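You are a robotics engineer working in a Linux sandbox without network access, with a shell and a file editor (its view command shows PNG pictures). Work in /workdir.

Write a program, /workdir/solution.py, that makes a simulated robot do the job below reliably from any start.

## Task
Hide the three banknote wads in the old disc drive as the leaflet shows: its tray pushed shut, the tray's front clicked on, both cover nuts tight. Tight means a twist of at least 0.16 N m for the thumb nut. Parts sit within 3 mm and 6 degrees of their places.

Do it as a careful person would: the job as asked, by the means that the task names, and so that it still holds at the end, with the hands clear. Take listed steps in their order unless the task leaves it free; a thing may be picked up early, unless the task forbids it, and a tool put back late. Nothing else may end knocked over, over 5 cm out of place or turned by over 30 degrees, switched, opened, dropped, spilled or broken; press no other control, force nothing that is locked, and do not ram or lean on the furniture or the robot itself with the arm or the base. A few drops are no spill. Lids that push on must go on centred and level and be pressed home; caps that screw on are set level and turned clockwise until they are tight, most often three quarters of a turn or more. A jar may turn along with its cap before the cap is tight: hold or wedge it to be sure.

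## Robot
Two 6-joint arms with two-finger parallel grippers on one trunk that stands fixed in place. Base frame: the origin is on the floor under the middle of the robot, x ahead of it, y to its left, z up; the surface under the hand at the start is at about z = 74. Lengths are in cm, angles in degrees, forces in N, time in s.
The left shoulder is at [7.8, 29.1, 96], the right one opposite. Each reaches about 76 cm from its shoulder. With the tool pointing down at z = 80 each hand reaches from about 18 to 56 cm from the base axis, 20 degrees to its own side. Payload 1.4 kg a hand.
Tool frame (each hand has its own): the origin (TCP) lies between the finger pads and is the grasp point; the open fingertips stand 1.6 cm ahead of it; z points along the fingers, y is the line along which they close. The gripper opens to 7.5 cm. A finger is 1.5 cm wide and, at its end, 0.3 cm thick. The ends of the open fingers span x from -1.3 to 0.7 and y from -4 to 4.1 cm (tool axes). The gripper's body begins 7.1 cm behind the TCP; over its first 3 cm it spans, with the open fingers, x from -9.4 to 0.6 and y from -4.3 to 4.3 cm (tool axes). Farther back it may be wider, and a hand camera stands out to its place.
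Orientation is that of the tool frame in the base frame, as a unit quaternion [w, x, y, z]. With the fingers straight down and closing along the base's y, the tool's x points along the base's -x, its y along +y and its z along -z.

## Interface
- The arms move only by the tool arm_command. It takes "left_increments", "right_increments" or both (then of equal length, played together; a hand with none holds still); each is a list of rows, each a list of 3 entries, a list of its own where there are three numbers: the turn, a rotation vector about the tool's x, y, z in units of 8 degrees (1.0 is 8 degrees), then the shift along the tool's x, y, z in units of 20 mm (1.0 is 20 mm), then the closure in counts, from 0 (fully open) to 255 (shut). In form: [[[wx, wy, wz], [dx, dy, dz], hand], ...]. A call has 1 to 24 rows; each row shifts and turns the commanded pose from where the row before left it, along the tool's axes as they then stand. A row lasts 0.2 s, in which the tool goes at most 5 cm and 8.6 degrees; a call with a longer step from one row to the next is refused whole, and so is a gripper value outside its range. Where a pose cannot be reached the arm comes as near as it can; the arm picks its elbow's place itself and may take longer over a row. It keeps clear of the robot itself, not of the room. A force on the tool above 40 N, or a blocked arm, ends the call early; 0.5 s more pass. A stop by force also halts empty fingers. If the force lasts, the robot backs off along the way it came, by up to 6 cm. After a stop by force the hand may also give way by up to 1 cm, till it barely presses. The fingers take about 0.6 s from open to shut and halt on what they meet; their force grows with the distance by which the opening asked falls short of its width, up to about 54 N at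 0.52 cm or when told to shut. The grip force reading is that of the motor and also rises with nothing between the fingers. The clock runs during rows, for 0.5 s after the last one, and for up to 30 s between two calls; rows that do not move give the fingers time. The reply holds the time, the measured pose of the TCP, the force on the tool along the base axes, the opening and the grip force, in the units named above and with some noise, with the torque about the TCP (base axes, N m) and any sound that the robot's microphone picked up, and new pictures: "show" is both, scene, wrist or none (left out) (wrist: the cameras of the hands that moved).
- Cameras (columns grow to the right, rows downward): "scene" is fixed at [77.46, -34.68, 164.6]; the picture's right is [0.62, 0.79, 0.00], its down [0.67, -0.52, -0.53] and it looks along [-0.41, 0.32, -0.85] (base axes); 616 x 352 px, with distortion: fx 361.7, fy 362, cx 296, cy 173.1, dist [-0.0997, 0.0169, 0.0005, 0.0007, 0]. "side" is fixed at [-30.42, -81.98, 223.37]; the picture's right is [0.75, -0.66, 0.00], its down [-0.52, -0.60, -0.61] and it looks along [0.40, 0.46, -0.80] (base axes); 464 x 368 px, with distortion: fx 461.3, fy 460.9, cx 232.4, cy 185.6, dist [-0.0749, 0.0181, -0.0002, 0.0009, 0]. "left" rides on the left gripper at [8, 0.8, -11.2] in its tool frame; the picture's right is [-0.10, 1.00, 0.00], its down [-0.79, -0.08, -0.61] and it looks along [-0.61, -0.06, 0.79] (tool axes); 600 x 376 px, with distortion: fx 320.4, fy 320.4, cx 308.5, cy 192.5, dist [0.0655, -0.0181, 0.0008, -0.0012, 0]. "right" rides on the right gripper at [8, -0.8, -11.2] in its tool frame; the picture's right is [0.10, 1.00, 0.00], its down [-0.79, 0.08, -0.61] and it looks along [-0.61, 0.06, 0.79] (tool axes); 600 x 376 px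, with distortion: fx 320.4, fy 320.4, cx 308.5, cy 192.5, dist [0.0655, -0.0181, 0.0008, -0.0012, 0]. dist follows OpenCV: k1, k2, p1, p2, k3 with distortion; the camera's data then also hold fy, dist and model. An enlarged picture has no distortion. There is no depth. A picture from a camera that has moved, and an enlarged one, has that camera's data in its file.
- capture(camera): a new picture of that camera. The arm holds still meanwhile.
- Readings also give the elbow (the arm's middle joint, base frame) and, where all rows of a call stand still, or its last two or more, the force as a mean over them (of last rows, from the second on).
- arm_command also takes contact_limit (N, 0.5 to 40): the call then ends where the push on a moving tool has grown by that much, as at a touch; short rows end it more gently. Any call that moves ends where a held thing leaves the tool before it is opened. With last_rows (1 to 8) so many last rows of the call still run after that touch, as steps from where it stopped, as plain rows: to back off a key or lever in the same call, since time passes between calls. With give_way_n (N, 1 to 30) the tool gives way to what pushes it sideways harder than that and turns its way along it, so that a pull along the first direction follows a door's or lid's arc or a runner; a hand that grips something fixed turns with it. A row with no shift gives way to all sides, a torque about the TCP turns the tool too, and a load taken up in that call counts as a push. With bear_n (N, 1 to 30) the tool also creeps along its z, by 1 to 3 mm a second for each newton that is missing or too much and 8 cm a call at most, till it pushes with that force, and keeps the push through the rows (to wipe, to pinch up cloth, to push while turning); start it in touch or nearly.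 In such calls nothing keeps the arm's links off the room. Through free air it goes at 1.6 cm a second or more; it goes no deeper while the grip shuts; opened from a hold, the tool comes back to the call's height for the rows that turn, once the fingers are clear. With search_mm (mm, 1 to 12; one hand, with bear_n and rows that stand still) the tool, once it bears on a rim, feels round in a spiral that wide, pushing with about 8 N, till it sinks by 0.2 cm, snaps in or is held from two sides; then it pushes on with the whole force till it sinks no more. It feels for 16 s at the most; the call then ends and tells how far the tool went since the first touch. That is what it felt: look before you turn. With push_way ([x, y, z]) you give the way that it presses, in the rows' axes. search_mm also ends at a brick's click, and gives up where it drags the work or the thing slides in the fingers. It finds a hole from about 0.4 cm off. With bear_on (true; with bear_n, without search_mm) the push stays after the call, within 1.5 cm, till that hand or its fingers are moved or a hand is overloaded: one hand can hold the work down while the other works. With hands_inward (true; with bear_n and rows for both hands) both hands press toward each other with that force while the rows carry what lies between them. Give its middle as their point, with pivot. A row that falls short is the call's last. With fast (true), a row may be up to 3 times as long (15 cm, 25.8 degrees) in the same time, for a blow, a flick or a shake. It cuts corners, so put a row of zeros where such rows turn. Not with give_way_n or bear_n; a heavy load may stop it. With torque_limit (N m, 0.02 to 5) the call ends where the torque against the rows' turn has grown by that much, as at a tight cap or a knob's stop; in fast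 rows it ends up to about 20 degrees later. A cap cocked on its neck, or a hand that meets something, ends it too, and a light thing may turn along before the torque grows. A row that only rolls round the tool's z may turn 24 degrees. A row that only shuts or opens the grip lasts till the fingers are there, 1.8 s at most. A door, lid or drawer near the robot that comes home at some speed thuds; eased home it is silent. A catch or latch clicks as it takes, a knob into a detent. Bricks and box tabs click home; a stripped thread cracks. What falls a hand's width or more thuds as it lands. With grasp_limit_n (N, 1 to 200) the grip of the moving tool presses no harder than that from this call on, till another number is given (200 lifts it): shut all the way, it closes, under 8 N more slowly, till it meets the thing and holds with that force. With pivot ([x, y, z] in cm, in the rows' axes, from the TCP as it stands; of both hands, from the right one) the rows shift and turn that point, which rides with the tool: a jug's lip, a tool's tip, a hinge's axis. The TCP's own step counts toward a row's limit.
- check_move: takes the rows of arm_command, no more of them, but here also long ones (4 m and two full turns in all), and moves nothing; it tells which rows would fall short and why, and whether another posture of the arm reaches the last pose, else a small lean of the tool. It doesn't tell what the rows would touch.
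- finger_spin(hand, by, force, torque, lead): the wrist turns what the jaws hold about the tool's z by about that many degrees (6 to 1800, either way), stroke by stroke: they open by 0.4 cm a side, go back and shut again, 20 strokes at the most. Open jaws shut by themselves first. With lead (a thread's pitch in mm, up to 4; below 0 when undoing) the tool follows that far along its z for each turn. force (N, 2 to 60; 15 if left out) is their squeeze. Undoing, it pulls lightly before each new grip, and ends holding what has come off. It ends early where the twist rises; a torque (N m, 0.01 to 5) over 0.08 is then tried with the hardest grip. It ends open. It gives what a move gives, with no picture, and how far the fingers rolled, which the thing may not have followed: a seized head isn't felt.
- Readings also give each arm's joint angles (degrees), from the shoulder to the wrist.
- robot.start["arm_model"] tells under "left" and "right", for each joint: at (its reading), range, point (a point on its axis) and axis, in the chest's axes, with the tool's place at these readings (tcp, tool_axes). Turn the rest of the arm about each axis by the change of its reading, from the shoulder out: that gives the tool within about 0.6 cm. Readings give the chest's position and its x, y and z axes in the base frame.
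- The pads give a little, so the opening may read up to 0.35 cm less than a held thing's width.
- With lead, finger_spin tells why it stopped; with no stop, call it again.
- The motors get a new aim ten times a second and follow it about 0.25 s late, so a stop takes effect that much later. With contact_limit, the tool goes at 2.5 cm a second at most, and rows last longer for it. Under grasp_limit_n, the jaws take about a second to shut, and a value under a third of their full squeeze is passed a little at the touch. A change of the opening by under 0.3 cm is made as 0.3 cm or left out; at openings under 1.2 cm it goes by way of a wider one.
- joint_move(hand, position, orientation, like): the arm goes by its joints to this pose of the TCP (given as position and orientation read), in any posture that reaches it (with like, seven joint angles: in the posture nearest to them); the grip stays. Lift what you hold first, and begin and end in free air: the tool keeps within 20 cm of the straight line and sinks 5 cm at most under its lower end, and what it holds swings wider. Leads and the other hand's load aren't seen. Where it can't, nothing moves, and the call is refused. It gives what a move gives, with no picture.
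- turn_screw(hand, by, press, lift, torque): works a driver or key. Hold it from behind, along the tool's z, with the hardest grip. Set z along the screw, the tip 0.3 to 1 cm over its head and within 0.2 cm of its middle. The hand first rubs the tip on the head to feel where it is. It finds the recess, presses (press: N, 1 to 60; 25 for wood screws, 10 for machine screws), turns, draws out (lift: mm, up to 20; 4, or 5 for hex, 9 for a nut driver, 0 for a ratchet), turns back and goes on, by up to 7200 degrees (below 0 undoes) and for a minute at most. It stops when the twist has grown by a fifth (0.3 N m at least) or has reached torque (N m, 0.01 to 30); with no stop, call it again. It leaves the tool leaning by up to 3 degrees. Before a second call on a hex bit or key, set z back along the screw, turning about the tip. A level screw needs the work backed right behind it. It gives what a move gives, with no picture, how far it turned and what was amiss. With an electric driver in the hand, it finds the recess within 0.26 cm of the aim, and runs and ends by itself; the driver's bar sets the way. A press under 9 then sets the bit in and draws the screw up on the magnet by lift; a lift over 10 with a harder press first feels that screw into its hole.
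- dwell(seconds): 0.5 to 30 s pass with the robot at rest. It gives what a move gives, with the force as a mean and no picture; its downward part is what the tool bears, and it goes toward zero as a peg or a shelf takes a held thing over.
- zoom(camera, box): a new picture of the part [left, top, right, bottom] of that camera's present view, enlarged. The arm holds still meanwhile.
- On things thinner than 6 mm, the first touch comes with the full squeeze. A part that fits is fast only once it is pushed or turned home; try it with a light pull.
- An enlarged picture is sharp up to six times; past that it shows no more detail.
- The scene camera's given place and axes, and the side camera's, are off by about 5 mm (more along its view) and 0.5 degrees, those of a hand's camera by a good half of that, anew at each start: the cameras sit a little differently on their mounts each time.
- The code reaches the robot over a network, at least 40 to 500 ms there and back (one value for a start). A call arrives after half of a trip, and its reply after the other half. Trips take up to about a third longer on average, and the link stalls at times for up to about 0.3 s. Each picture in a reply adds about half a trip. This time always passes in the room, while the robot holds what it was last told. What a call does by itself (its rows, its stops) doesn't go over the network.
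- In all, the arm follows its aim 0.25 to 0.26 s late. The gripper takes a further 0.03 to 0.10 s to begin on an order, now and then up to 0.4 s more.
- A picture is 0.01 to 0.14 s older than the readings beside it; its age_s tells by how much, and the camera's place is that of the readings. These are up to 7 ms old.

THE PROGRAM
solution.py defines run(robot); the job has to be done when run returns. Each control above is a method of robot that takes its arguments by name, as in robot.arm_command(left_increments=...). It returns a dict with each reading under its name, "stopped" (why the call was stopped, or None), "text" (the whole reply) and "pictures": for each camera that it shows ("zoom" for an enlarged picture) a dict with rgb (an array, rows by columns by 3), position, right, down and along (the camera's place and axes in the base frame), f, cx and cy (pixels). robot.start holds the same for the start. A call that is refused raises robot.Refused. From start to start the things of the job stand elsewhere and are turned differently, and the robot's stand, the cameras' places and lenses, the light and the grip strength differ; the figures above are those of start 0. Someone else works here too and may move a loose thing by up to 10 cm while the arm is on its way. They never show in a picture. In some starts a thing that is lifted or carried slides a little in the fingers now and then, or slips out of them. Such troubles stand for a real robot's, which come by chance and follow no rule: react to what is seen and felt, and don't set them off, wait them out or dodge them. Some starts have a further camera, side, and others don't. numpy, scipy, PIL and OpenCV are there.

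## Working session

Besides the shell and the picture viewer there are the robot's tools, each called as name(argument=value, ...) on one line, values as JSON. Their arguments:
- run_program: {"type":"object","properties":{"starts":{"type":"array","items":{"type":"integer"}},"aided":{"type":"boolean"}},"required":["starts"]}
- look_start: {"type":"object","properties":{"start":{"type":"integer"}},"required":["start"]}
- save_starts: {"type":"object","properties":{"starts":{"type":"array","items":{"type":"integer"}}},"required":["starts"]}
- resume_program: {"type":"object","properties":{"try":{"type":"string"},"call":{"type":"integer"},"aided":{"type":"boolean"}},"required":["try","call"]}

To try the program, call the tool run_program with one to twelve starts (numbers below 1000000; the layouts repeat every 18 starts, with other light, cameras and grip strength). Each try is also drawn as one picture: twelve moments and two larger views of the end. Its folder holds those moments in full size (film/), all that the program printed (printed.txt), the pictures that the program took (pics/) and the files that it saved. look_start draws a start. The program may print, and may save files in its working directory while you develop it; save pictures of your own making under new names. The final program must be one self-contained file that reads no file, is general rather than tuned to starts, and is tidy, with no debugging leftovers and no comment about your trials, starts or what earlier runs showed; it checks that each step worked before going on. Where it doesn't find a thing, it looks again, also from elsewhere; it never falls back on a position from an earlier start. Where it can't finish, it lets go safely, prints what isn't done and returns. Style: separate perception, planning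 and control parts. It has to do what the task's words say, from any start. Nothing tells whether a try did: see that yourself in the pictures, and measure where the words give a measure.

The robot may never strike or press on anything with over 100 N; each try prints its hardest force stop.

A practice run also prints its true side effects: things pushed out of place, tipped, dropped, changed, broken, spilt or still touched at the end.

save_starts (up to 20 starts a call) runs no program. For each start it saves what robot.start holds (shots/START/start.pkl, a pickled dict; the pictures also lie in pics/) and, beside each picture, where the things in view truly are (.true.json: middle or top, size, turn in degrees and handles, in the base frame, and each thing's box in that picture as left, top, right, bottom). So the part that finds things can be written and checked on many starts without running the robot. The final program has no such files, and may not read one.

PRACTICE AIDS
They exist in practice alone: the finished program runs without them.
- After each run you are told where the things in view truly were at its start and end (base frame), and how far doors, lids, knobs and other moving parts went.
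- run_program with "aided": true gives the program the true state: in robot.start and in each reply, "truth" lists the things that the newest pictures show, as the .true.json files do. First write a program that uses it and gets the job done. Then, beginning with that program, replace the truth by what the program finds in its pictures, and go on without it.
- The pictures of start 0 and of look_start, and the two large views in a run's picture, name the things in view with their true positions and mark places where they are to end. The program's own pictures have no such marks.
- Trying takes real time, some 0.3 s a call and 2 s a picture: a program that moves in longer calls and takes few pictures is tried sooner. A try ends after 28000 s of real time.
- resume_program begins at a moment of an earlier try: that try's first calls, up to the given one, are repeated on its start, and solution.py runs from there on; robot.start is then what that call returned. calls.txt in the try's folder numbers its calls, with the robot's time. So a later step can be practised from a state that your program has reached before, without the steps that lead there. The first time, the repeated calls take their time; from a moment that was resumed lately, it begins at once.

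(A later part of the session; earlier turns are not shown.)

```bash
cd /workdir && cat src/c_models.py && cat src/g_plan.py
```

```text
def brackets(y, half, arm, thickness, z, colour):
    """Four corner brackets round a pocket with these half sizes."""
    boxes = []
    for a, b in CORNERS:
        inner, outer = np.array(half) * (a, b), np.add(half, thickness) * (a, b)
        boxes.append(((inner[0], outer[0]), (y + inner[1] - b * arm, y + outer[1]), z, colour))
        boxes.append(((inner[0] - a * arm, inner[0]), (y + inner[1], y + outer[1]), z, colour))
    return boxes


def wall(x, y):
    return [(x, y, (0, 4.08), STEEL), (x, y, (4.08, 4.1), BRIGHT)]


def wad(height, colour):
    """A stack of notes: shaded sides under a brighter top note."""
    x, y = (-3.24, 3.24), (-2.54, 2.54)
    return Shape([(x, y, (0, height - 0.02), np.multiply(colour, (0.62, 0.72, 0.62))), (x, y, (height - 0.02, height), colour)])


TABLE_TOP, BOARD_THICKNESS, STAND_HEIGHT = 74.0, 0.8, 0.6
BOARD_X, BOARD_Y = (-18.45, 11.36), (-42.92, 36.92)
POCKETS, PINS, STUDS = (-4.4, 2.6), [(-4.8, 6.6), (4.8, -7.8)], [(-5.2, 8.7), (5.2, 8.7)]
THREAD_LENGTH, THREAD_PITCH, CLICK_TRAVEL = 0.6, 0.1, 0.21
TRAY_TRAVEL, TRAY_MIDDLE, TRAY_FACE = 12.5, -3.11, -10.0

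BOARD = Shape([(BOARD_X, BOARD_Y, (-BOARD_THICKNESS, -0.02), WOOD),
               (np.add(BOARD_X, (0.57, -0.57)), np.add(BOARD_Y, (0.57, -0.57)), (-0.1, 0), BLUE),
               *(((a * 7.39, a * 8.16), (b * 8.1, b * 10.1), (0, 0.73), WOOD) for a, b in CORNERS),
               *(((a * 5.39, a * 8.16), (b * 10.1, b * 10.86), (0, 0.73), WOOD) for a, b in CORNERS)])
DRIVE = Shape([((-7.3, 7.3), (-10, 10), (0, 0.22), STEEL), *wall((-7.3, 7.3), (9.7, 10)),
               *(box for a in SIDES for box in wall((a * 7.01, a * 7.3), (-10, 10))),
               *(((a * 6.21, a * 7.01), (-9.95, 4.18), (2.43, 2.7), BLACK) for a in SIDES),
               *(box for y in POCKETS for box in brackets(y, (3.35, 2.66), 1.2, 0.24, (0.22, 0.77), BLACK))],
              [*((a * 4.8, y, 0.475, (0.22, 1.48), BLACK) for a in SIDES for y in (-7.8, 6.6)),
               *((x, y, r, z, BLACK) for x, y in PINS for r, z in ((0.26, (1.48, 1.8)), (0.13, (1.8, 2.05)))),
               *((x, y, 0.65, (0.22, 4.17), BLACK) for x, y in STUDS),
               *((x, y, r, z, BRIGHT) for x, y in STUDS for r, z in ((0.3, (4.17, 4.9)), (0.18, (4.9, 5.1))))])
TRAY = Shape([((-6.38, 6.38), (TRAY_FACE, 3.78), (2.7, 3.6), BLACK),
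              ((-4, 4), (-10.9, TRAY_FACE), (2.8, 3.01), BLACK)],
             [(a * 3.0, -10.57, 0.205, (3.01, 3.76), BLACK) for a in SIDES], [(0, TRAY_MIDDLE, 6.1, (2.95, 3.6))])
TRAY_BED = Shape(brackets(TRAY_MIDDLE, (3.35, 2.65), 0.98, 0.2, (3.0, 3.33), BLACK),
                 [(0, TRAY_MIDDLE, 5.6, (2.97, 3.0), BEIGE)])
THICK_WAD, SLIM_WAD = wad(1.07, NOTE_GREEN), wad(0.58, NOTE_YELLOW)
CARD = Shape([((-5.6, 5.6), (-8, 8), (0, 0.17), GREEN),
              *(((a * 0.8, a * 2.8), (-a * 3.81, -a * 5.81), (0.17, 0.33), BLACK) for a in SIDES),
              *(((a * 3.53, a * 4.19), (a * 3.04, a * 5.59), (0.17, 0.56), WHITE) for a in SIDES)],
             [(0, 0, 1.4, (0.17, 1.1), GREEN), (0, 0, 1.4, (1.1, 1.12), BRIGHT)],
             [(a * 4.8, -a * 7.2, 0.3, (0, 0.17)) for a in SIDES])
COVER = Shape([((-7.56, 7.56), (-10.12, 10.12), (1.2, 1.4), BEIGE), ((-0.91, 0.91), (-4.04, 4.29), (1.4, 2.58), BLACK),
               *(((a * 7.35, a * 7.56), (-10.12, 10.12), (0, 1.2), BEIGE) for a in SIDES),
               ((-7.56, 7.56), (9.91, 10.12), (0, 1.2), BEIGE)],
              bores=[(x, 8.59, 0.41, (1.2, 1.4)) for x, _ in STUDS])
FRONT = Shape([((0.45, 0.6), (-7.15, 7.15), (-0.76, 0.76), BLACK), ((-0.6, 0.45), (-4.12, 4.12), (-0.4, 0.76), BLACK),
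               *(((-0.6, 0.45), (a * 4.12, a * 7.15), (-0.76, 0.76), BLACK) for a in SIDES),
               ((0.6, 0.61), (-6, 6), (-0.11, 0.11), BRIGHT)],
              [(-0.1, a * 3.0, 0.27, z, HOLE) for a in SIDES for z in ((-0.405, -0.4), (0.76, 0.765))])
NUT = Shape(cylinders=[(0, 0, 0.62, (0, 0.4), BRASS), (0, 0, 1.16, (0.4, 1.39), BRASS),
                       (0, 0, 0.35, (-0.01, 0), BLACK), (0, 0, 0.33, (1.46, 1.47), BLACK)])
UPRIGHT, UPSIDE_DOWN = pose((0, 0, 0.76)), pose((0, 0, 0.76), turn(y=180))
FACE_UP, FACE_DOWN = pose((0, 0, 0.6), turn(y=-90)), pose((0, 0, 0.6), turn(y=90))
NUT_MIDDLE = np.array([0, 0, 0.9])
ON_COLLAR, ON_RIM, ON_HEAD = np.eye(4), pose((-0.9, 0, 1.16), turn(y=90)), pose((0, 0, 1.47), turn(y=180))
GROUND = Shape([((-300, 300), (-300, 300), (-1.0, -0.9), BLUE)])

# A finger in tool axes, with y counted outward from its pad: its outline seen from the hand's camera, and
# cross sections given as z, front x, back x and thickness.
FINGER_OUTLINE = np.array([(0.7, 2.42, -5.4), (0.68, 0.74, -1.35), (0.64, 0.27, 1.4), (0.64, 0, 1.4),
                           (-0.46, 0, 1.4), (-1.72, 0, 0.01), (-2.55, 0.06, -0.9), (-4.12, 0.17, -2.7)])
FINGER_SECTIONS = np.array([(1.53, 0.64, -0.46, 0.27), (-1.35, 0.68, -2.95, 0.74), (-5.4, 0.7, -7.2, 2.42),
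                            (-7.1, 0.7, -9.4, 3.0)])
HAND_POINTS = np.vstack([grid((-9.4, -4.4, 0.6), (-4.3, 0, 4.3), (-7.1, -10.1)),
                         grid((6.0,), (-3, 0, 3), (-12.5,)), grid((10.0,), (-3, 0, 3), (-9.5, -12.5))])
HAND_OUTLINE = np.vstack([grid((0.6,), (-4, 4), (1.5,)), grid((-8, -4.4, 0.6), (-5.9, 5.9), (-4, -10)),
                          grid((9.6,), (-3, 3), (-10.5, -12.5))])
PAD_MIDDLE, CAMERA_PLACE = np.array([0.0, 0.0, 1.1]), np.array([8.0, 0.0, -11.2])
WIDEST = 7.49


def finger_points(opening, side, heights):
    """Corners of one finger's cross sections at these places along the tool."""
    front, back, thickness = (np.interp(-heights, -FINGER_SECTIONS[:, 0], column) for column in FINGER_SECTIONS.T[1:])
    return np.vstack([np.c_[back + (front - back) * share, side * (opening / 2 + thickness * out), heights]
                      for share in (0, 0.5, 1) for out in (0, 1)])


def gripper_points(opening):
    heights = np.r_[FINGER_SECTIONS[0, 0] - np.arange(10) * 0.5, -4.2, -5.4]
    return np.vstack([*(finger_points(opening, side, heights) for side in SIDES), HAND_POINTS])


def room_from_trunk(tools):
    """How far a hand at these poses (base frame) stays from the robot's bench and from the arms' columns on it."""
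    x, y, z = np.moveaxis(tools[:, :3, :3] @ HAND_OUTLINE.T + tools[:, :3, 3:], 1, 0)
    return np.minimum(np.maximum(x - 17.3, z - 85.5), np.maximum(np.hypot(x - 6, abs(y) - 30) - 6.6, z - 103.3)).min(1)


class Kinematics:
    """One arm: a turning base, three parallel joints and two wrist joints whose axes cross."""

    def __init__(self, model, chest):
        self.used = [k for k, (low, high) in enumerate(model["range"]) if high > low]
        self.limits = np.array(model["range"])[self.used]
        self.zero = np.array(model["at"])[self.used]
        self.axes = unit(np.array(model["axis"])[self.used]) @ chest[:3, :3].T
        self.points = apply(chest, np.array(model["point"])[self.used])
        self.tool = chest @ pose(model["tcp"], Rotation.from_matrix(np.transpose(model["tool_axes"])).as_matrix())
        straight = np.r_[self.zero[:4], self.limits[4].mean(), self.zero[5]]
        (self.tool, self.axes, self.points), self.zero = self.chain(straight), straight
        self.wrist = self.points[5] + self.axes[5] * ((self.points[4] - self.points[5]) @ self.axes[5])
        self.out = np.cross(self.axes[1], UP)
        links = np.diff(np.vstack([self.points[:4], self.wrist]), axis=0)
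        self.links = links @ self.out - 1j * links[:, 2]
        self.straight_elbow = self.zero[2] - np.degrees(np.angle(self.links[2] / self.links[1]))

    def chain(self, joints):
        """The tool's pose, the joints' axes and a point on each, for one posture or an array of them."""
        angles = np.radians(joints - self.zero)
        turns = Rotation.from_rotvec((self.axes * angles[..., None]).reshape(-1, 3)).as_matrix()
        links = np.zeros((*angles.shape, 4, 4))
        links[..., :3, :3], links[..., 3, 3] = turns.reshape(*angles.shape, 3, 3), 1
        links[..., :3, 3] = self.points - np.einsum("...ij,...j->...i", links[..., :3, :3], self.points)
        for k in range(1, 6):
            links[..., k, :, :] = links[..., k - 1, :, :] @ links[..., k, :, :]
        axes, points = (np.einsum("...ij,...j->...i", links[..., :3, :3], v) for v in (self.axes, self.points))
        return links[..., 5, :, :] @ self.tool, axes, points + links[..., :3, 3]

    def forward(self, joints):
        return self.chain(joints)[0]

    def jacobian(self, joints):
        """The tool's twist, along its own axes, for one degree of each joint."""
        tool, axes, points = self.chain(joints)
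        return np.vstack([tool[:3, :3].T @ np.radians(np.cross(axes, tool[:3, 3] - points)).T, tool[:3, :3].T @ axes.T])

    def solve(self, tool, bend=0.0):
        """Joint angles for one tool pose or an array of them. Rather than bend the elbow less, the arm falls short."""
        motion = tool.reshape(-1, 4, 4) @ inverse(self.tool)
        wrist = motion[:, :3, :3] @ self.wrist + motion[:, :3, 3] - self.points[0]
        base = np.arctan2(wrist @ np.cross(self.axes[0], self.out), wrist @ self.out)
        frame = self.axes[[4, 1, 5]]
        rest = Rotation.from_rotvec(-base[:, None] * self.axes[0]).as_matrix() @ motion[:, :3, :3]
        pitch, swing, roll = Rotation.from_matrix(frame @ rest @ frame.T).as_euler("YXZ").T
        offset, upper, fore, hand = self.links
        span = np.hypot(wrist[:, 0], wrist[:, 1]) - 1j * wrist[:, 2] - offset - hand * np.exp(1j * pitch)
        cosine = (abs(span) ** 2 - abs(upper) ** 2 - abs(fore) ** 2) / (2 * abs(upper * fore))
        elbow = np.arccos(np.clip(cosine, -1, np.cos(np.radians(bend)))) - np.angle(fore / upper)
        shoulder = np.angle(span / (upper + fore * np.exp(1j * elbow)))
        joints = self.zero + np.degrees(np.c_[base, shoulder, elbow, pitch - shoulder - elbow, swing, roll])
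        middle = self.limits.mean(1)
        return (middle + wrap(joints - middle)).reshape(*tool.shape[:-2], 6)

    def room(self, joints):
        """How far, in degrees, the postures are from each joint's limit or from a straight elbow."""
        low = np.where(np.arange(6) == 2, self.straight_elbow + 14, self.limits[:, 0])
        return np.minimum(joints - low, self.limits[:, 1] - joints)

    def weight_torques(self, joints):
        """Rough torques (N m) of the links' weights about the joints."""
        tool, axes, points = self.chain(joints)
        masses = ((1, 1.2, points[..., 1:3, :].mean(-2)), (2, 1.0, points[..., 2:4, :].mean(-2)),
                  (3, 0.4, points[..., 3, :]), (5, 1.0, tool[..., :3, :] @ (-4.4, 0, -13, 1)))
        return sum(0.0981 * mass * (np.cross(centre[..., None, :] - points, -UP) * axes).sum(-1) * (np.arange(6) <= link)
                   for link, mass, centre in masses)


# ======================================================================================================================
# Planning
# ======================================================================================================================

COMFORT = np.array([10, 10, 35, 8, 10, 12, 8])
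PITCHES, COVER_PITCHES = np.arange(-10, 51, 5), np.arange(-20, 46, 5)
BLINDING_PITCH = 35  # beyond this lean, a held cover hides the drive from the hand's camera
TIPPING_PITCHES = (-28, 43)
FIRST_TURN, TIGHT = -48, 0.16


def front_holds(rest, places):
    """Holds from above on the tray front as it lies in this way, at these places along it."""
    width, _, height = np.ptp(apply(rest, FRONT.corners), axis=0)
    return [(inverse(rest) @ flat_pose(0, y, height - 0.76, yaw), width) for y in places for yaw in (90, 270)]


def make_parts():
    """The loose parts in the leaflet's order."""
    def holds(height, widths, step=90):
        return [(flat_pose(0, 0, height, yaw), widths[yaw // 90 % len(widths)]) for yaw in range(0, 360, step)]

    on_stand = (pose((0, 0, STAND_HEIGHT)),)
    nut_rests = (ON_COLLAR, ON_HEAD, *(flat_pose(0, 0, 0, yaw) @ ON_RIM for yaw in range(0, 360, 30)))
    on_handle = [(flat_pose(0, y, 1.6, yaw), 1.82) for y in (0, -2.6, 2.6) for yaw in (90, 270)]
    return [*(Part("thick wad", THICK_WAD, pose((0, y, 0.22)), holds(0.2, (5.08, 6.48)), 15, [(0, 0, 2.2), (0, 0, 0.85)])
              for y in POCKETS),
            Part("circuit card", CARD, pose((0, -0.6, 1.46)), holds(0.35, (2.8,), 30), 25,
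                 [(0, 0.3, 2.8), (0, 0.25, 1.0), (0, 0, 0.95)], on_stand),
            Part("slim wad", SLIM_WAD, pose((0, TRAY_MIDDLE, 3.0)), holds(0.12, (5.08, 6.48)), 15,
                 [(0, 0, 2.0), (0, 0, 0.6)], on_stand),
            Part("tray front", FRONT, flat_pose(0, -10.66, 3.4, -90), front_holds(UPRIGHT, (0,)), 25,
                 [(0, -0.4, 2.3), (0, -0.25, 0.8), (0, 0, 0.75)], (UPRIGHT, FACE_UP, FACE_DOWN, UPSIDE_DOWN), 360),
            Part("cover", COVER, pose((0, 0.15, 2.96)), on_handle, 50, [(-6, 0, 3.2), (0, 0, 3.0), (0, 0, 1.5)], symmetry=360),
            *(Part("thumb nut", NUT, pose((x, y, 4.38)), holds(0.35, (2.3,), 30), 60, [(0, 0, 2.2), (0, 0, 1.25)], nut_rests, 0)
              for x, y in STUDS)]


def pitched(pitch):
    """The tool leaning by pitch toward +x, with the pads' middle over the origin and its lowest point at height 0."""
    R = turn(y=-pitch) @ DOWN
    lowest = (finger_points(0, 1, FINGER_SECTIONS[:1, 0]) @ R.T)[:, 2].min()
    return pose((-(R @ PAD_MIDDLE)[0], 0, -lowest), R)


def strain(arm, tools):
    """A cost for each tool pose that grows toward the arm's limits, the trunk, the other arm and barred postures."""
    shape, tools = np.shape(tools)[:-2], np.reshape(tools, (-1, 4, 4))
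    joints = arm.filter.joints(tools)
    room = np.c_[arm.kinematics.room(joints), 3 * room_from_trunk(arm.kinematics.forward(joints))]
    cost = (np.maximum(0, 1 - room / COMFORT) ** 2).sum(-1) * 4 + np.where(room.min(-1) < 2, np.inf, 0)
    cost += sum(5 * np.exp(-((joints - posture) ** 2).sum(-1) / 25 ** 2) for posture in arm.barred)
    across = -np.sign(arm.kinematics.points[0, 1]) * apply(inverse(arm.filter.base), tools[:, :3, 3])[:, 1]
    return (cost + (np.maximum(0, across - 8) / 6) ** 2).reshape(shape)


class Grasp:
    """A way for one arm to hold a part: the tool's pose in the part and the width between the pads."""

    def __init__(self, arm, frame, width, pitch):
        self.arm, self.frame, self.width, self.pitch = arm, frame, width, pitch
        self.tool = frame @ pitched(pitch)
        self.cost = (pitch / 28) ** 2 + 0.3 * (width > 6) + 0.3 * abs(frame[1, 3])
        self.wide, self.loose = min(WIDEST, width + 1.5), min(WIDEST, width + 0.8)

    def fits(self, opening):
        return abs(opening + 0.1 - self.width) < 0.4

    def is_free(self, scene, part, place, opening):
        """Whether the gripper has room with the part at this place; its tips may come near the floor."""
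        points = apply(place @ self.tool, gripper_points(opening))
        low = points[:, 2] < points[:, 2].min() + 0.7
        return scene.clearance(points[low], part) > -0.05 and scene.clearance(points[~low], part) > 0.25

    def gets_round(self, scene, part, place):
        """Whether the fingers have room to go round the part at this place, if need be opened less wide."""
        if not self.is_free(scene, part, place, self.wide):
            self.wide = self.loose
        return self.is_free(scene, part, place, self.wide)


class TippingGrasp(Grasp):
    """A grasp that leans so far that the hand has to keep off whatever lies beneath it."""

    def is_free(self, scene, part, place, opening):
        points = apply(place @ self.tool, gripper_points(opening))
        points = points[np.linalg.norm(points[:, :2] - place[:2, 3], axis=1) > 4.5]
        points = (points[:, None] + grid(steps(1.5, 1.5), steps(1.5, 1.5), [-0.3])).reshape(-1, 3)
        return super().is_free(scene, part, place, opening) and (points[:, 2] > scene.surface(points[:, :2], part)).all()


class Planner:
    """Chooses grasps, resting places, viewpoints and routes."""

    def __init__(self, arms, scene):
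        self.arms, self.scene = arms, scene

    def grasps(self, holds, pitches=PITCHES):
        return [Grasp(arm, frame, width, pitch) for arm in self.arms for frame, width in holds for pitch in pitches]

    def grasps_on(self, part):
        if part.shape is not COVER:
            return self.grasps(part.holds)
        grasps = self.grasps(part.holds, COVER_PITCHES)
        for grasp in grasps:
            grasp.cost += 3 * (grasp.pitch > BLINDING_PITCH)
        return grasps

    def costs(self, grasps, places):
        """What each grasp costs with the part at each of these places."""
        costs = np.tile([grasp.cost for grasp in grasps], (len(places), 1))
        for arm in self.arms:
            own = [k for k, grasp in enumerate(grasps) if grasp.arm is arm]
            tools = np.array(places)[:, None] @ np.array([grasps[k].tool for k in own]).reshape(-1, 4, 4)
            costs[:, own] += strain(arm, tools) + np.where(np.isinf(strain(arm, raised(tools, 6))), np.inf, 0)
        return costs

    def leg(self, part, grasps, start, ends, lift=0.0, twist=0.0, onward=0.0):
        """The cheapest way to carry a part from start to one of ends in one grasp: cost, grasp and end.

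        The fingers let go lift above the end, after a twist about the vertical. A held part needs no start.
        onward is what each end costs afterwards.
        """
        stations = [ends, np.array(ends) @ flat_pose(0, 0, 0, twist)] + [[start]] * (start is not None)
        costs = sum(self.costs(grasps, places) for places in stations) / 2 + np.reshape(onward, (-1, 1))
        for end, k in zip(*np.unravel_index(np.argsort(costs, axis=None), costs.shape)):
            grasp = grasps[k]
            if np.isinf(costs[end, k]):
                break
            if ((start is None or grasp.gets_round(self.scene, part, start))
                    and grasp.is_free(self.scene, part, raised(ends[end], lift), grasp.loose)):
                return costs[end, k], grasp, ends[end]
        return np.inf, None, None

    def bare_places(self, part, yaws):
        """Some hundreds of places, all over the board, where the part could lie with room round it."""
        margin, step = (1.2, 1) if part.shape is COVER else (2.0, 2)
        cells = grid(np.arange(-30.0, 30), np.arange(-55.0, 55))
        bare = (abs(self.scene.surface(cells, part)) < 0.05).reshape(60, 110)
        half = abs(part.shape.corners).max(0)
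        footprint = grid(*(np.linspace(-r, r, int(2 * r) + 2) for r in half[:2] + margin), [0])
        places = []
        for x, y, yaw in grid(np.arange(-15.0, 9, step), np.arange(-39.0, 34, step), yaws):
            row, column = np.round(apply(flat_pose(x + 30, y + 55, 0, yaw), footprint)[:, :2]).astype(int).T
            if bare[row.clip(0, 59), column.clip(0, 109)].all():
                places.append(flat_pose(x, y, 0, yaw))
        return [places[k] for k in np.random.default_rng(0).permutation(len(places))[:300]]

    def transfer(self, part):
        """The next carry toward a part's goal: a grasp, and the goal or a place on the board to change the grasp."""
        grasps, goals = self.grasps_on(part), part.goals(yaw_of(part.pose))
        ending = self.ending(part)
        cost, grasp, place = self.leg(part, grasps, part.pose, goals, *ending)
        if cost > 3:
            rest = pose((0, 0, -part.shape.corners[:, 2].min()))
            stops = [stop @ rest for stop in self.bare_places(part, range(0, 360, 30) if part.symmetry else (0,))]
            there = self.costs(grasps, stops) / 2 if stops else np.zeros((0, len(grasps)))
            totals = 2 + ((there + self.costs(grasps, [part.pose]) / 2).min(1)
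                          + (there + self.costs(grasps, goals).min(0)).min(1))
            for k in np.argsort(totals)[:8]:
                if totals[k] < cost:
                    first, second = self.leg(part, grasps, part.pose, [stops[k]]), self.leg(part, grasps, stops[k], goals, *ending)
                    if first[1] is not None and second[0] + 1 < cost:
                        return first[1], stops[k], False
        return grasp, place, True

    @staticmethod
    def still_suits(part, place):
        """Whether a held part, as it has come to sit in the fingers, can still be put at this place."""
        tools = raised(place, 1) @ np.array([part.grasp.tool, inverse(part.pose)])
        meant, actual = strain(part.holder, tools)
        return actual < meant + 0.8 and np.linalg.norm(twist_between(*tools)[3:]) < 15 and not part.is_unsure()

    def goal_in_hand(self, part):
        """The goal that a held part can be taken to in its present grasp, or None."""
        goals = [goal for goal in part.goals(yaw_of(part.holder.tool @ part.pose)) if self.still_suits(part, goal)]
        if tilt_of(part.grasp.frame) > 45 or not goals:
            return None
        cost, _, goal = self.leg(part, [part.grasp], None, goals, *self.ending(part))
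        return goal if cost < 10 else None

    def place_aside(self, part):
        """A place on the board where a held part can be laid down, if need be the one it came from."""
        rest = pose(R=part.rest_at(inverse(part.grasp.frame))[:3, :3])
        rest = raised(rest, -apply(rest, part.shape.corners)[:, 2].min())
        places = [place @ rest for place in self.bare_places(part, range(0, 360, 30))] or [part.origin]
        grasps = self.grasps_on(part)
        onward = (self.costs(grasps, places) / 2 + self.costs(grasps, part.goals()).min(0)).min(1)
        return self.leg(part, [part.grasp], None, places, onward=np.minimum(onward, 8))[2]

    @staticmethod
    def ending(part):
        return 0.4 * (part.shape is FRONT), FIRST_TURN * (part.shape is NUT)

    def poke(self, places, headings):
        """The best way to touch these places, one after the other, with shut fingers."""
        grasps = self.grasps([(flat_pose(0, 0, 0, heading), 0.0) for heading in headings])
        return grasps[self.costs(grasps, places).sum(0).argmin()]

    def turn_over(self, front):
        """How to give the lying front a quarter turn: two hands' grasps, and its place in the air as it changes hands.

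        Where it lies too awkwardly for that, only a grasp to lay it elsewhere is returned.
        """
        def costs(grasps):
            tools = in_base[:, None] @ np.array([grasp.tool for grasp in grasps])
            outward = -tools[..., 1, 2] * [np.sign(grasp.arm.kinematics.points[0, 1]) for grasp in grasps]
            return np.where((outward > 0.35) & (tools[..., 2, 2] < -0.45), self.costs(grasps, places), np.inf)

        rest, pitches = front.rest_at(front.pose), np.arange(-10, 31, 10)
        gives = [grasp for grasp in self.grasps(front_holds(rest, (-5.3, 5.3)), pitches)
                 if grasp.gets_round(self.scene, front, front.pose)]
        takes = self.grasps(front_holds(FACE_UP if rest is UPSIDE_DOWN else UPRIGHT, (0,)), pitches)
        in_base = np.array([flat_pose(x, y, 87, yaw) @ pose(R=turn(y=tilt) @ rest[:3, :3]) for x, y, yaw, tilt
                            in grid((28, 34, 40), (-6, 0, 6), np.arange(0, 360, 15), (-52, -38, 38, 52))])
        places = self.arms[0].filter.base @ in_base
        if gives:
            totals = (costs(gives) + self.costs(gives, [front.pose]))[:, :, None] + costs(takes)[:, None]
            for row, k, m in zip(*np.unravel_index(np.argsort(totals, axis=None)[:3000], totals.shape)):
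                if np.isfinite(totals[row, k, m]) and self.can_meet((gives[k], takes[m]), places[row]):
                    return gives[k], takes[m], places[row]
        grasps = self.grasps(front_holds(rest, (0, -2.7, 2.7, -5.3, 5.3)))
        return self.leg(front, grasps, front.pose, [raised(front.pose, 5)])[1], None, None

    def can_meet(self, grasps, place):
        """Whether two hands have room to come at a part in this place, and to draw back from it."""
        first, second = (apply(place @ grasp.tool, gripper_points(grasp.wide + 1)) for grasp in grasps)
        return (grasps[0].arm is not grasps[1].arm and np.linalg.norm(first[:, None] - second, axis=2).min() > 2
                and all(strain(grasp.arm, place @ grasp.tool @ pose((0, 0, -10))) < 4 for grasp in grasps)
                and self.scene.clearance(np.vstack([first, second])) > 1.9)

    def tipping_grasps(self, rest):
        """Grasps on a nut on its head or rim that lean far one way at first and far the other way once it is tipped."""
        return [TippingGrasp(arm, inverse(rest) @ flat_pose(0, 0, 0.15 if rest is ON_HEAD else 0.5, heading), 2.3, pitch)
                for arm in self.arms for heading, pitch in zip((0, 180), TIPPING_PITCHES)]

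    def tip_over(self, nut):
        """How to tip a nut from its head to its rim, or on to its collar; if it lies too awkwardly, how to move it.

        Returns its pose turned to suit the grasp, the grasp, the pose to let it go in and the one it then rocks to.
        """
        def onward(rest):
            if rest is ON_COLLAR:
                return self.costs(self.grasps_on(nut), floors).min(1)
            grasps = self.tipping_grasps(rest)
            return [min((cost for cost, grasp in zip(costs, grasps)
                         if cost < 20 and grasp.is_free(self.scene, nut, place, grasp.wide)), default=np.inf)
                    for place, costs in zip(floors @ rest, self.costs(grasps, floors @ rest))]

        floors, options = np.array(self.bare_places(nut, range(0, 360, 30))[:120]), []
        floors = floors[np.linalg.norm((floors - nut.pose)[:, :2, 3], axis=1) > 2]
        rest, following = (ON_HEAD, ON_RIM) if nut.rest_at(nut.pose) is ON_HEAD else (ON_RIM, ON_COLLAR)
        tipped = pose(R=turn(y=-np.ptp(TIPPING_PITCHES))) @ rest
        tipped = raised(tipped, -apply(tipped, NUT.points)[:, 2].min())
        tipped = shifted(tipped, (apply(following, NUT_MIDDLE) - apply(tipped, NUT_MIDDLE)) * (1, 1, 0))
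        plain = self.grasps([(grasp.frame, grasp.width) for grasp in self.tipping_grasps(rest)[:2]])
        for grasps, end, after, extra in ((self.tipping_grasps(rest), tipped, following, 0), (plain, rest, rest, 10)):
            later = onward(after)
            for spin in range(0, 360 if rest is ON_HEAD else 1, 30):
                start = nut.pose @ flat_pose(0, 0, 0, spin)
                cost, grasp, place = self.leg(nut, grasps, start, floors @ end, onward=later)
                if grasp is not None:
                    options.append((cost + extra, start, grasp, place, place @ inverse(end) @ after))
        return min(options, key=lambda option: option[0])[1:] if options else None

    def stroke(self, nut):
        """A grasp on a nut that stands on its stud, the heading to start from and how far to turn in one go."""
        grasps, headings = self.grasps(nut.holds[:1]), np.arange(180, -181, -10)
        places = [nut.goal @ flat_pose(0, 0, 0, heading) for heading in headings]
        costs = self.costs(grasps, places)
        for row, k in zip(*np.nonzero(np.isfinite(costs))):
            if not grasps[k].is_free(self.scene, nut, places[row], grasps[k].wide):
                costs[row, k] = np.inf
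        cost, first, count, k = min((costs[first:first + count + 1, k].max() + 20 / count, first, count, k)
                                    for first in range(len(headings) - 3) for k in range(len(grasps))
                                    for count in range(3, min(16, len(headings) - first)))
        return (grasps[k], headings[first], 10 * count) if np.isfinite(cost) else (None, None, None)

    def viewpoint(self, points, eye, arms=None):
        """An arm and a tool pose with its camera at eye, from which these points are seen clear of the fingers."""
        angles = grid(np.arange(-165, 180, 15), np.arange(-20, 51, 7), (-24, -12, 0, 12, 24))
        tools = np.array([pose(eye, turn(z=yaw) @ turn(y=-pitch) @ turn(x=roll) @ DOWN) @ pose(-CAMERA_PLACE)
                          for yaw, pitch, roll in angles])
        x, y, z = np.moveaxis((np.array(points) - eye) @ tools[:, :3, :3], -1, 0)
        ahead, aside = np.degrees(np.arctan2(-x, z)), np.degrees(np.arctan2(y, np.hypot(x, z)))
        hidden = (np.maximum(0, abs(ahead - 21) - 9) / 3) ** 2 + (np.maximum(0, abs(aside) - 28) / 4) ** 2
        costs = hidden.mean(1) + ((angles[:, 1:] / 35) ** 2).sum(1)
        options = [(cost, arm, tool) for arm in arms or self.arms for cost, tool in zip(costs + strain(arm, tools), tools)]
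        for cost, arm, tool in sorted(options, key=lambda option: option[0]):
            if cost < 15 and self.scene.clearance(apply(tool, gripper_points(WIDEST))) > 1.5:
                return arm, tool
        return None, None

    def route(self, arm, target, load=None):
        """Tool poses to target that keep the gripper and its load above all that stands between."""
        points = gripper_points(arm.opening)
        if load is not None:
            points = np.vstack([points, load.body().corners()])
        start = arm.tool
        sweep = np.vstack([apply(tool, points)[:, :2] for tool in (start, target)])
        height = max(body.corners()[:, 2].max() for body in self.scene.near(sweep, 4, load) + [Body(COVER)]) + 1.5

        def clear(tool):
            return raised(tool, max(0.0, height - apply(tool, points)[:, 2].min()))

        for _ in range(5):
            first, last = arm.filter.joints(np.array([clear(start), clear(target)]))
            across = [clear(arm.filter.tool(joints)) for joints in np.linspace(first, last, int(abs(last - first).max() / 4) + 2)]
            if room_from_trunk(arm.kinematics.forward(arm.filter.joints(np.array(across)))).min() > 0.6:
                break
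            height += 2.5
        return line(start, across[0]) + across[1:] + line(across[-1], target)
```

```bash
cd /workdir && cat mk.sh build.sh r.sh ed.py && cat v/p9.py && ls runs | tail -30
```

```text
#!/bin/bash
# mk.sh [-r run_dir step] ['python text'] : debug build, optionally resuming at a step of an earlier run
cd /workdir; : > v/extra.py
if [ "$1" = -r ]; then python3 - $2 $3 <<'PY'
import pickle,sys,base64
S=pickle.load(open(f'runs/{sys.argv[1]}/rec.pkl','rb'))['check'][int(sys.argv[2])]
open('v/extra.py','w').write('\nRESUME = %r\n'%base64.b64encode(pickle.dumps(S)));print('resume at call',S['n'])
PY
shift 3; fi
echo "$1" >> v/extra.py
./build.sh $EXP v/extra.py exp/debug.py
#!/bin/bash
# build.sh [experiment files]: solution.py = src + extra files
cd /workdir && cat src/*.py "$@" > solution.py && python3 -c "import ast;ast.parse(open('solution.py').read())" && wc -l solution.py
#!/bin/bash
# r.sh script args : run a scratch script with /workdir on the path
cd /workdir; export OMP_NUM_THREADS=1; PYTHONPATH=/workdir:$PYTHONPATH exec python3 "$@"
def edit(p,*pairs):
    s=open(p).read()
    for a,b in pairs:
        assert s.count(a)==1,(p,a,s.count(a))
        s=s.replace(a,b)
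    open(p,'w').write(s)
def cut(p,a,b,new):
    s=open(p).read();assert s.count(a)==1,(p,a,s.count(a));i=s.index(a);j=s.index(b,i+1) if b else len(s)
    open(p,'w').write(s[:i]+new+s[j:])
from dev import *
run,a,b=sys.argv[1],int(sys.argv[2]),int(sys.argv[3])
R=pickle.load(open(f'runs/{run}/rec.pkl','rb'))
for n,name,tool,j,aim,op in R['path']:
    if a<=n<=b:
        r=R['calls'][n-1-R['base']][2]
        held=[T for L in R['log'] if L['n']<=n and L['arm']==name for k,T,h,m,s in L['notes'] if h]
        print(n,name,'tool',tool[:3,3],'held',(tool@held[-1])[:3,3] if held else '','F',r[name+'_contact_force'],'T',r[name+'_wrist_torque'],'aim-j',aim-j,op,r.get('heard') or '')
047_start133
047_start134
047_start135
047_start136
047_start137
048_start131
049_start138
049_start139
049_start140
049_start141
049_start142
049_start143
049_start144
049_start145
049_start146
049_start147
049_start148
049_start149
050_start150
050_start151
050_start152
050_start153
050_start154
050_start155
050_start156
050_start157
050_start158
050_start159
050_start160
050_start161
```

```bash
cd /workdir && ./r.sh v/p9.py 050_start161 640 690 2>&1 | cut -c1-260; tail -40 runs/050_start161/log.txt | cut -c1-220
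```

```text
640 right tool [-5.23  7.86  6.47] held [-5.16  8.33  4.61] F [0.7, 0.9, 3.2] T [0.0, -0.29, 0.32] aim-j [-0.02 -0.24  1.32 -0.95  1.81  3.16] 2.17 
641 right tool [-5.32  7.9   6.45] held [-5.24  8.36  4.59] F [-1.7, -1.2, 2.5] T [0.03, -0.2, 0.35] aim-j [-0.08  0.06  0.59 -0.27  1.67  2.87] 2.17 
642 right tool [-5.26  7.85  6.48] held [-5.16  8.32  4.63] F [0.7, 1.4, 1.6] T [0.01, -0.18, 0.3] aim-j [-0.04  0.2   0.43 -0.12  1.9   3.1 ] 2.17 
643 right tool [-5.31  7.89  6.51] held [-5.2   8.37  4.65] F [2.4, 0.6, 3.6] T [0.05, -0.07, 0.39] aim-j [0.01 0.35 0.1  0.19 1.94 2.96] 2.17 
644 right tool [-5.36  7.93  6.49] held [-5.25  8.4   4.63] F [0.3, 0.6, 4.9] T [0.0, -0.22, 0.35] aim-j [-0.07  0.33  0.88 -0.82  1.97  3.26] 2.17 
645 right tool [-5.31  7.86  6.52] held [-5.18  8.33  4.67] F [1.6, 1.1, 1.3] T [0.06, -0.1, 0.48] aim-j [-0.04  0.49  0.09  0.1   2.06  3.26] 2.17 
646 right tool [-5.42  8.08  6.56] held [-5.28  8.56  4.71] F [3.9, 3.0, 2.4] T [-0.02, 0.11, -0.05] aim-j [-0.18  0.15 -0.19  0.29  0.22  0.07] 2.17 
647 right tool [-5.38  7.95  6.53] held [-5.25  8.44  4.68] F [1.5, 0.8, 1.2] T [0.01, 0.01, -0.01] aim-j [-0.02  0.1  -0.14  0.15  0.36  0.06] 3.77 
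648 right tool [-5.57  7.99  9.16] held [-5.45  8.46  7.3 ] F [-2.4, -1.8, -1.8] T [0.02, -0.06, -0.01] aim-j [-0.19 -1.07 -0.84  0.48 -0.11  0.09] 3.77 
649 right tool [-15.33 -19.44   8.25] held [-15.29 -18.64   6.51] F [2.5, -0.5, 0.2] T [0.05, 0.0, 0.01] aim-j [-0.03 -0.18  0.44 -0.15 -0.27  0.33] 3.77 
650 right tool [-15.39 -19.49   8.12] held [-15.35 -18.69   6.39] F [1.3, -0.7, 1.1] T [-0.05, 0.03, -0.02] aim-j [-0.02 -0.45  0.27  0.02 -0.31  0.26] 7.47 
651 right tool [-15.39 -19.5    8.13] held [-15.35 -18.69   6.39] F [1.4, -0.4, 0.2] T [-0.03, 0.01, -0.01] aim-j [-0.01 -0.2   0.11  0.01 -0.15  0.13] 7.47 
652 right tool [-15.74 -19.29   3.56] held [-15.75 -18.48   1.82] F [0.2, -1.0, 0.9] T [0.01, 0.04, 0.01] aim-j [ 0.25  0.15  0.39 -0.03  0.5   0.49] 7.47 
653 right tool [-15.82 -19.3    3.52] held [-15.84 -18.49   1.79] F [-2.2, 0.5, 0.4] T [0.02, -0.03, -0.02] aim-j [ 0.2   0.04  0.29 -0.3   0.3   0.35] 7.47 
654 right tool [-15.68 -19.25   3.53] held [-15.68 -18.45   1.79] F [0.6, -0.3, 0.1] T [0.0, -0.01, 0.03] aim-j [ 0.14  0.04  0.25 -0.04  0.31  0.22] 3.77 
655 right tool [-15.64 -19.4    3.66] held [-15.64 -18.6    1.92] F [2.2, -0.8, -1.1] T [0.0, 0.01, 0.0] aim-j [ 0.15 -1.12  0.15 -0.19  0.26 -0.02] 3.77 
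656 right tool [-15.67 -19.25   2.2 ] held [-15.68 -18.45   0.47] F [-0.6, -0.6, 1.1] T [0.0, 0.02, 0.03] aim-j [ 0.14  0.5   0.79 -0.86  0.03  0.2 ] 3.77 
657 right tool [-15.59 -19.28   2.22] held [-15.59 -18.48   0.47] F [0.2, 0.4, 0.5] T [-0.03, 0.0, 0.0] aim-j [ 0.07  0.32  0.52 -0.5  -0.14  0.18] 3.77 
658 right tool [-15.58 -19.39   1.93] held [-15.59 -18.59   0.19] F [-1.3, 0.1, 2.0] T [-0.01, 0.02, 0.03] aim-j [ 0.06  0.65  0.16 -0.51 -0.08  0.52] 3.77 
659 right tool [-15.53 -19.3    1.94] held [-15.54 -18.5    0.2 ] F [1.2, 0.5, -1.6] T [-0.02, 0.01, -0.03] aim-j [ 0.07 -0.86  0.24 -0.3  -0.39  0.12] 3.77 
660 right tool [-15.34 -19.31   2.03] held [-15.33 -18.5    0.29] F [1.7, -0.6, 0.6] T [-0.02, 0.03, -0.02] aim-j [ 0.09 -0.68  0.21  0.07 -0.33  0.16] 2.25 
661 right tool [-15.26 -19.4    4.54] held [-15.24 -18.6    2.8 ] F [-1.1, -0.4, -0.6] T [-0.03, -0.02, 0.01] aim-j [ 0.11 -0.81 -0.49  0.38 -0.13  0.11] 2.25 
662 right tool [-15.22 -19.41   4.53] held [-15.18 -18.84   2.59] F [0.7, -0.2, 0.6] T [0.02, 0.02, 0.02] aim-j [ 0.04 -0.43 -0.29  0.36 -0.13  0.  ] 2.25 
664 right tool [4.93 8.63 9.61] held [5.24 9.12 7.68] F [-0.4, -0.9, -0.7] T [0.0, 0.0, 0.0] aim-j [-0.08  0.38  0.4  -0.37  0.13  0.59] 2.25 
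665 right tool [4.91 8.61 9.64] held [5.21 9.08 7.72] F [-1.0, 0.1, 0.3] T [0.03, -0.02, 0.03] aim-j [ 0.04  0.39 -0.13 -0.11  0.12  0.33] 2.25 
666 right tool [4.87 8.28 8.6 ] held [5.15 8.74 6.67] F [2.9, 1.6, 0.6] T [-0.05, 0.02, 0.03] aim-j [-0.35  0.89  0.09 -0.2  -0.25  0.45] 2.25 
667 right tool [4.74 8.16 8.57] held [5.   8.6  6.65] F [-5.0, -3.4, -0.8] T [-0.02, -0.04, 0.02] aim-j [-0.16  0.37  0.44 -0.86 -0.12  0.26] 2.25 
668 right tool [4.85 8.28 7.8 ] held [5.11 8.73 5.87] F [2.4, 1.3, -0.3] T [-0.01, 0.01, 0.01] aim-j [-0.22  1.25 -0.17 -0.13  0.23  0.39] 2.25 
669 right tool [4.85 8.3  7.13] held [5.09 8.73 5.2 ] F [0.9, 0.3, -0.3] T [0.04, 0.02, 0.02] aim-j [-0.14 -0.17  0.56 -0.07  0.06  0.04] 2.25 
670 right tool [4.73 8.18 7.16] held [4.96 8.6  5.23] F [5.9, 3.0, -0.9] T [-0.04, -0.01, 0.0] aim-j [-0.14 -1.2   0.34 -0.33  0.4   0.18] 2.25 
671 right tool [4.76 8.18 7.22] held [5.   8.6  5.29] F [-5.0, -3.7, -0.8] T [-0.01, -0.04, 0.04] aim-j [-0.04 -1.14  0.22 -0.66  0.16  0.25] 2.25 
672 right tool [4.98 8.32 7.43] held [5.24 8.76 5.51] F [3.9, 2.4, -0.4] T [0.02, 0.03, 0.05] aim-j [-0.02 -1.01  0.11 -0.    0.03  0.09] 2.25 
673 right tool [4.68 8.25 7.29] held [4.92 8.68 5.36] F [-0.3, -1.1, -1.3] T [0.05, 0.01, -0.02] aim-j [-0.09 -0.78 -0.42  0.26  0.37  0.05] 2.25 
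674 right tool [5.01 8.2  7.74] held [5.28 8.63 5.82] F [-2.3, -1.3, -1.8] T [-0.01, -0.01, 0.0] aim-j [-0.09 -0.61 -0.16 -0.25  0.06  0.2 ] 2.25 
675 right tool [4.8  8.33 7.47] held [5.06 8.77 5.55] F [1.3, 0.7, 0.7] T [0.0, 0.03, -0.03] aim-j [ 0.03  0.98 -0.62  0.25 -0.1  -0.2 ] 2.25 
676 right tool [5.34 8.29 8.45] held [5.64 8.73 6.53] F [3.3, 1.8, -0.1] T [-0.05, 0.01, 0.02] aim-j [ 0.02 -0.49  1.53 -1.02  0.25  0.19] 2.25 
677 right tool [4.79 8.24 7.06] held [5.05 8.67 5.13] F [-3.6, -2.3, 0.7] T [-0.04, -0.06, 0.02] aim-j [ 0.06  1.09 -1.47  1.76 -0.61  0.21] 2.2 
678 right tool [4.89 8.06 7.04] held [5.14 8.48 5.11] F [-5.1, -2.4, -3.0] T [-0.04, -0.16, 0.05] aim-j [-0.02 -1.61  0.57 -0.58 -0.43  0.49] 2.2 
679 right tool [4.83 8.15 7.1 ] held [5.09 8.58 5.18] F [2.5, 1.7, -2.7] T [-0.06, -0.09, 0.05] aim-j [ 0.18 -1.11 -0.39  0.22 -0.37  0.32] 2.2 
680 right tool [4.81 8.11 7.07] held [5.06 8.54 5.15] F [-2.8, -0.9, -5.0] T [0.01, -0.05, 0.03] aim-j [ 0.09 -1.26 -0.19 -0.17 -0.29  0.42] 2.2 
681 right tool [4.8  8.17 6.99] held [5.06 8.59 5.07] F [-6.9, -2.1, -2.4] T [0.05, -0.08, 0.04] aim-j [-0.08 -0.07 -0.17  0.26 -0.15 -0.03] 2.2 
682 right tool [4.64 7.87 8.9 ] held [4.86 8.25 6.96] F [-5.2, -2.9, -5.9] T [0.07, -0.09, 0.05] aim-j [ 0.03 -0.41 -2.27  1.75 -0.49  0.44] 2.2 
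684 right tool [-12.66  11.86   7.88] held [-12.1   11.62   5.99] F [-0.2, 2.5, 12.7] T [-0.28, 0.17, -0.06] aim-j [-0.29  4.23  2.87 -3.51 -2.31  0.08] 2.17 
685 right tool [-12.6   11.82   7.91] held [-12.12  11.62   5.84] F [-0.6, -1.1, 9.0] T [-0.18, 0.08, -0.02] aim-j [-0.06  3.03  1.4  -1.82 -1.38  0.48] 2.17 
686 right tool [-12.57  11.53   8.61] held [-12.14  11.33   6.53] F [2.2, 0.4, -7.5] T [0.07, -0.15, 0.03] aim-j [ 0.54 -2.55 -2.66  3.45  1.2   0.11] 2.17 
687 right tool [-12.57  11.55   8.64] held [-12.14  11.35   6.54] F [1.0, -1.0, -6.8] T [0.06, -0.1, 0.0] aim-j [ 0.21 -1.32 -0.87  1.16  0.52 -0.31] 2.17 
689 right tool [-10.34   1.33  20.67] held [-10.2    1.25  18.52] F [0.1, -0.3, 0.2] T [0.02, 0.0, -0.01] aim-j [-0.02  0.06 -0.32  0.37 -0.04 -0.  ] 0.0 
690 right tool [-24.56 -23.03  36.61] held [-24.31 -23.05  34.47] F [1.4, 0.4, 0.9] T [0.0, -0.05, 0.0] aim-j [-0.54 -0.18  0.26  0.55 -0.67 -0.63] 0.0 
 750      view_from [[-14.57 -11.75   0.  ] [-14.57  14.25   0.  ] [ -5.9  -11.75   0.  ] [ -5.9   14.25   0.  ]] [-19.89   1.25  24.14] None
 752        look right FAILED 0.36 [0. 0. 0. 0. 0. 0.] 
Starting over: the drive is not seen where it should be
 752  regroup 
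 753    get_bearings 
 754      find_board 
 756      find_board  -> [40.16 -5.35 74.80 y16.0 t0.0] (2) 
 757      look left 0.00 [ 0.  0.  0. -0.  0. -0.] 
 758      look right 0.57 [ 1.43  0.79  0.03  0.1  -0.15  0.43] front:0.69/19 cover:0.38/16
===== 9 second nut tight call 758 cpu 170
 758  screw_on thumb nut
 758    recover thumb nut
 758      view_from [[-14.57 -11.75   0.  ] [-14.57  14.25   0.  ] [ -5.9  -11.75   0.  ] [ -5.9   14.25   0.  ]] [-19.89   1.25  24.14] None
 762        look left 0.58 [ 1.57  0.09 -0.27  0.49  0.44  2.87] front:0.68/46 cover:0.72/104
 762      view_from  -> View (4) 
 762      find (View) thumb nut Scene (-10.23 1.25) (14 21) 5.50 -> False (0) ('[-10.23 1.25 18.56 y-114.6 t10.1]', array([ 0.41, -1.42], dtype=float32))
 762      view_from [[-14.33 -17.     0.  ] [-14.33  15.     0.  ] [ -3.67 -17.     0.  ] [ -3.67  15.     0.  ]] [-20.88  -1.    29.71] None
 766        look right 0.50 [ 0.2  -0.28 -0.05 -0.35  0.05 -0.26] front:0.58/46 cover:0.32/99 nut:0.20/18
 766      view_from  -> View (4) 
 766      find (View) thumb nut Scene (-9.00 -1.00) (14 21) 5.50 -> True (0) ('[-5.26 8.45 5.82 y0.0 t1.8]', array([ 0.41, -1.42], dtype=float32))
 766    start_thread thumb nut
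 766      fetch thumb nut
 766        transfer thumb nut -> (<left p5 h-60 w2.3> [5.20 8.70 4.38 y120.0 t0.0] True) (0) 
 766        pick thumb nut <left p5 h-60 w2.3>
 769          look left 0.67 [ 0.46  0.56  0.01  0.17 -0.55 -1.4 ] front:0.81/41 cover:0.66/128 nut:0.23/11 nut:0.20/22[-5.14 8.43 5.78 y0.0 t2.0]
 769          find (View) thumb nut Scene [-5.26  8.45] 12 5.50 -> True (0) ('[5.20 8.70 4.68 y-0.0 t0.0]', array([ 0.41, -1.42], dtype=float32))
 769          round_up_strays 
 769          round_up_strays  -> False (0) 
 769        pick  -> False (3) 
Starting over: the nut is on its stud already
 769  regroup 
===== 9 second nut tight call 770 cpu 179
 770  screw_on thumb nut
 770    run_down thumb nut
 770      stroke thumb nut -> (<left p10 h-0 w2.3> 60 150) (0) 
 774      look left FAILED 0.27 [0. 0. 0. 0. 0. 0.] 
Starting over: the drive is not seen where it should be
Stopped: it went wrong again and again. Not done: second nut tight
 774  clear_hands 
end 776 cpu 180 MB 360
```

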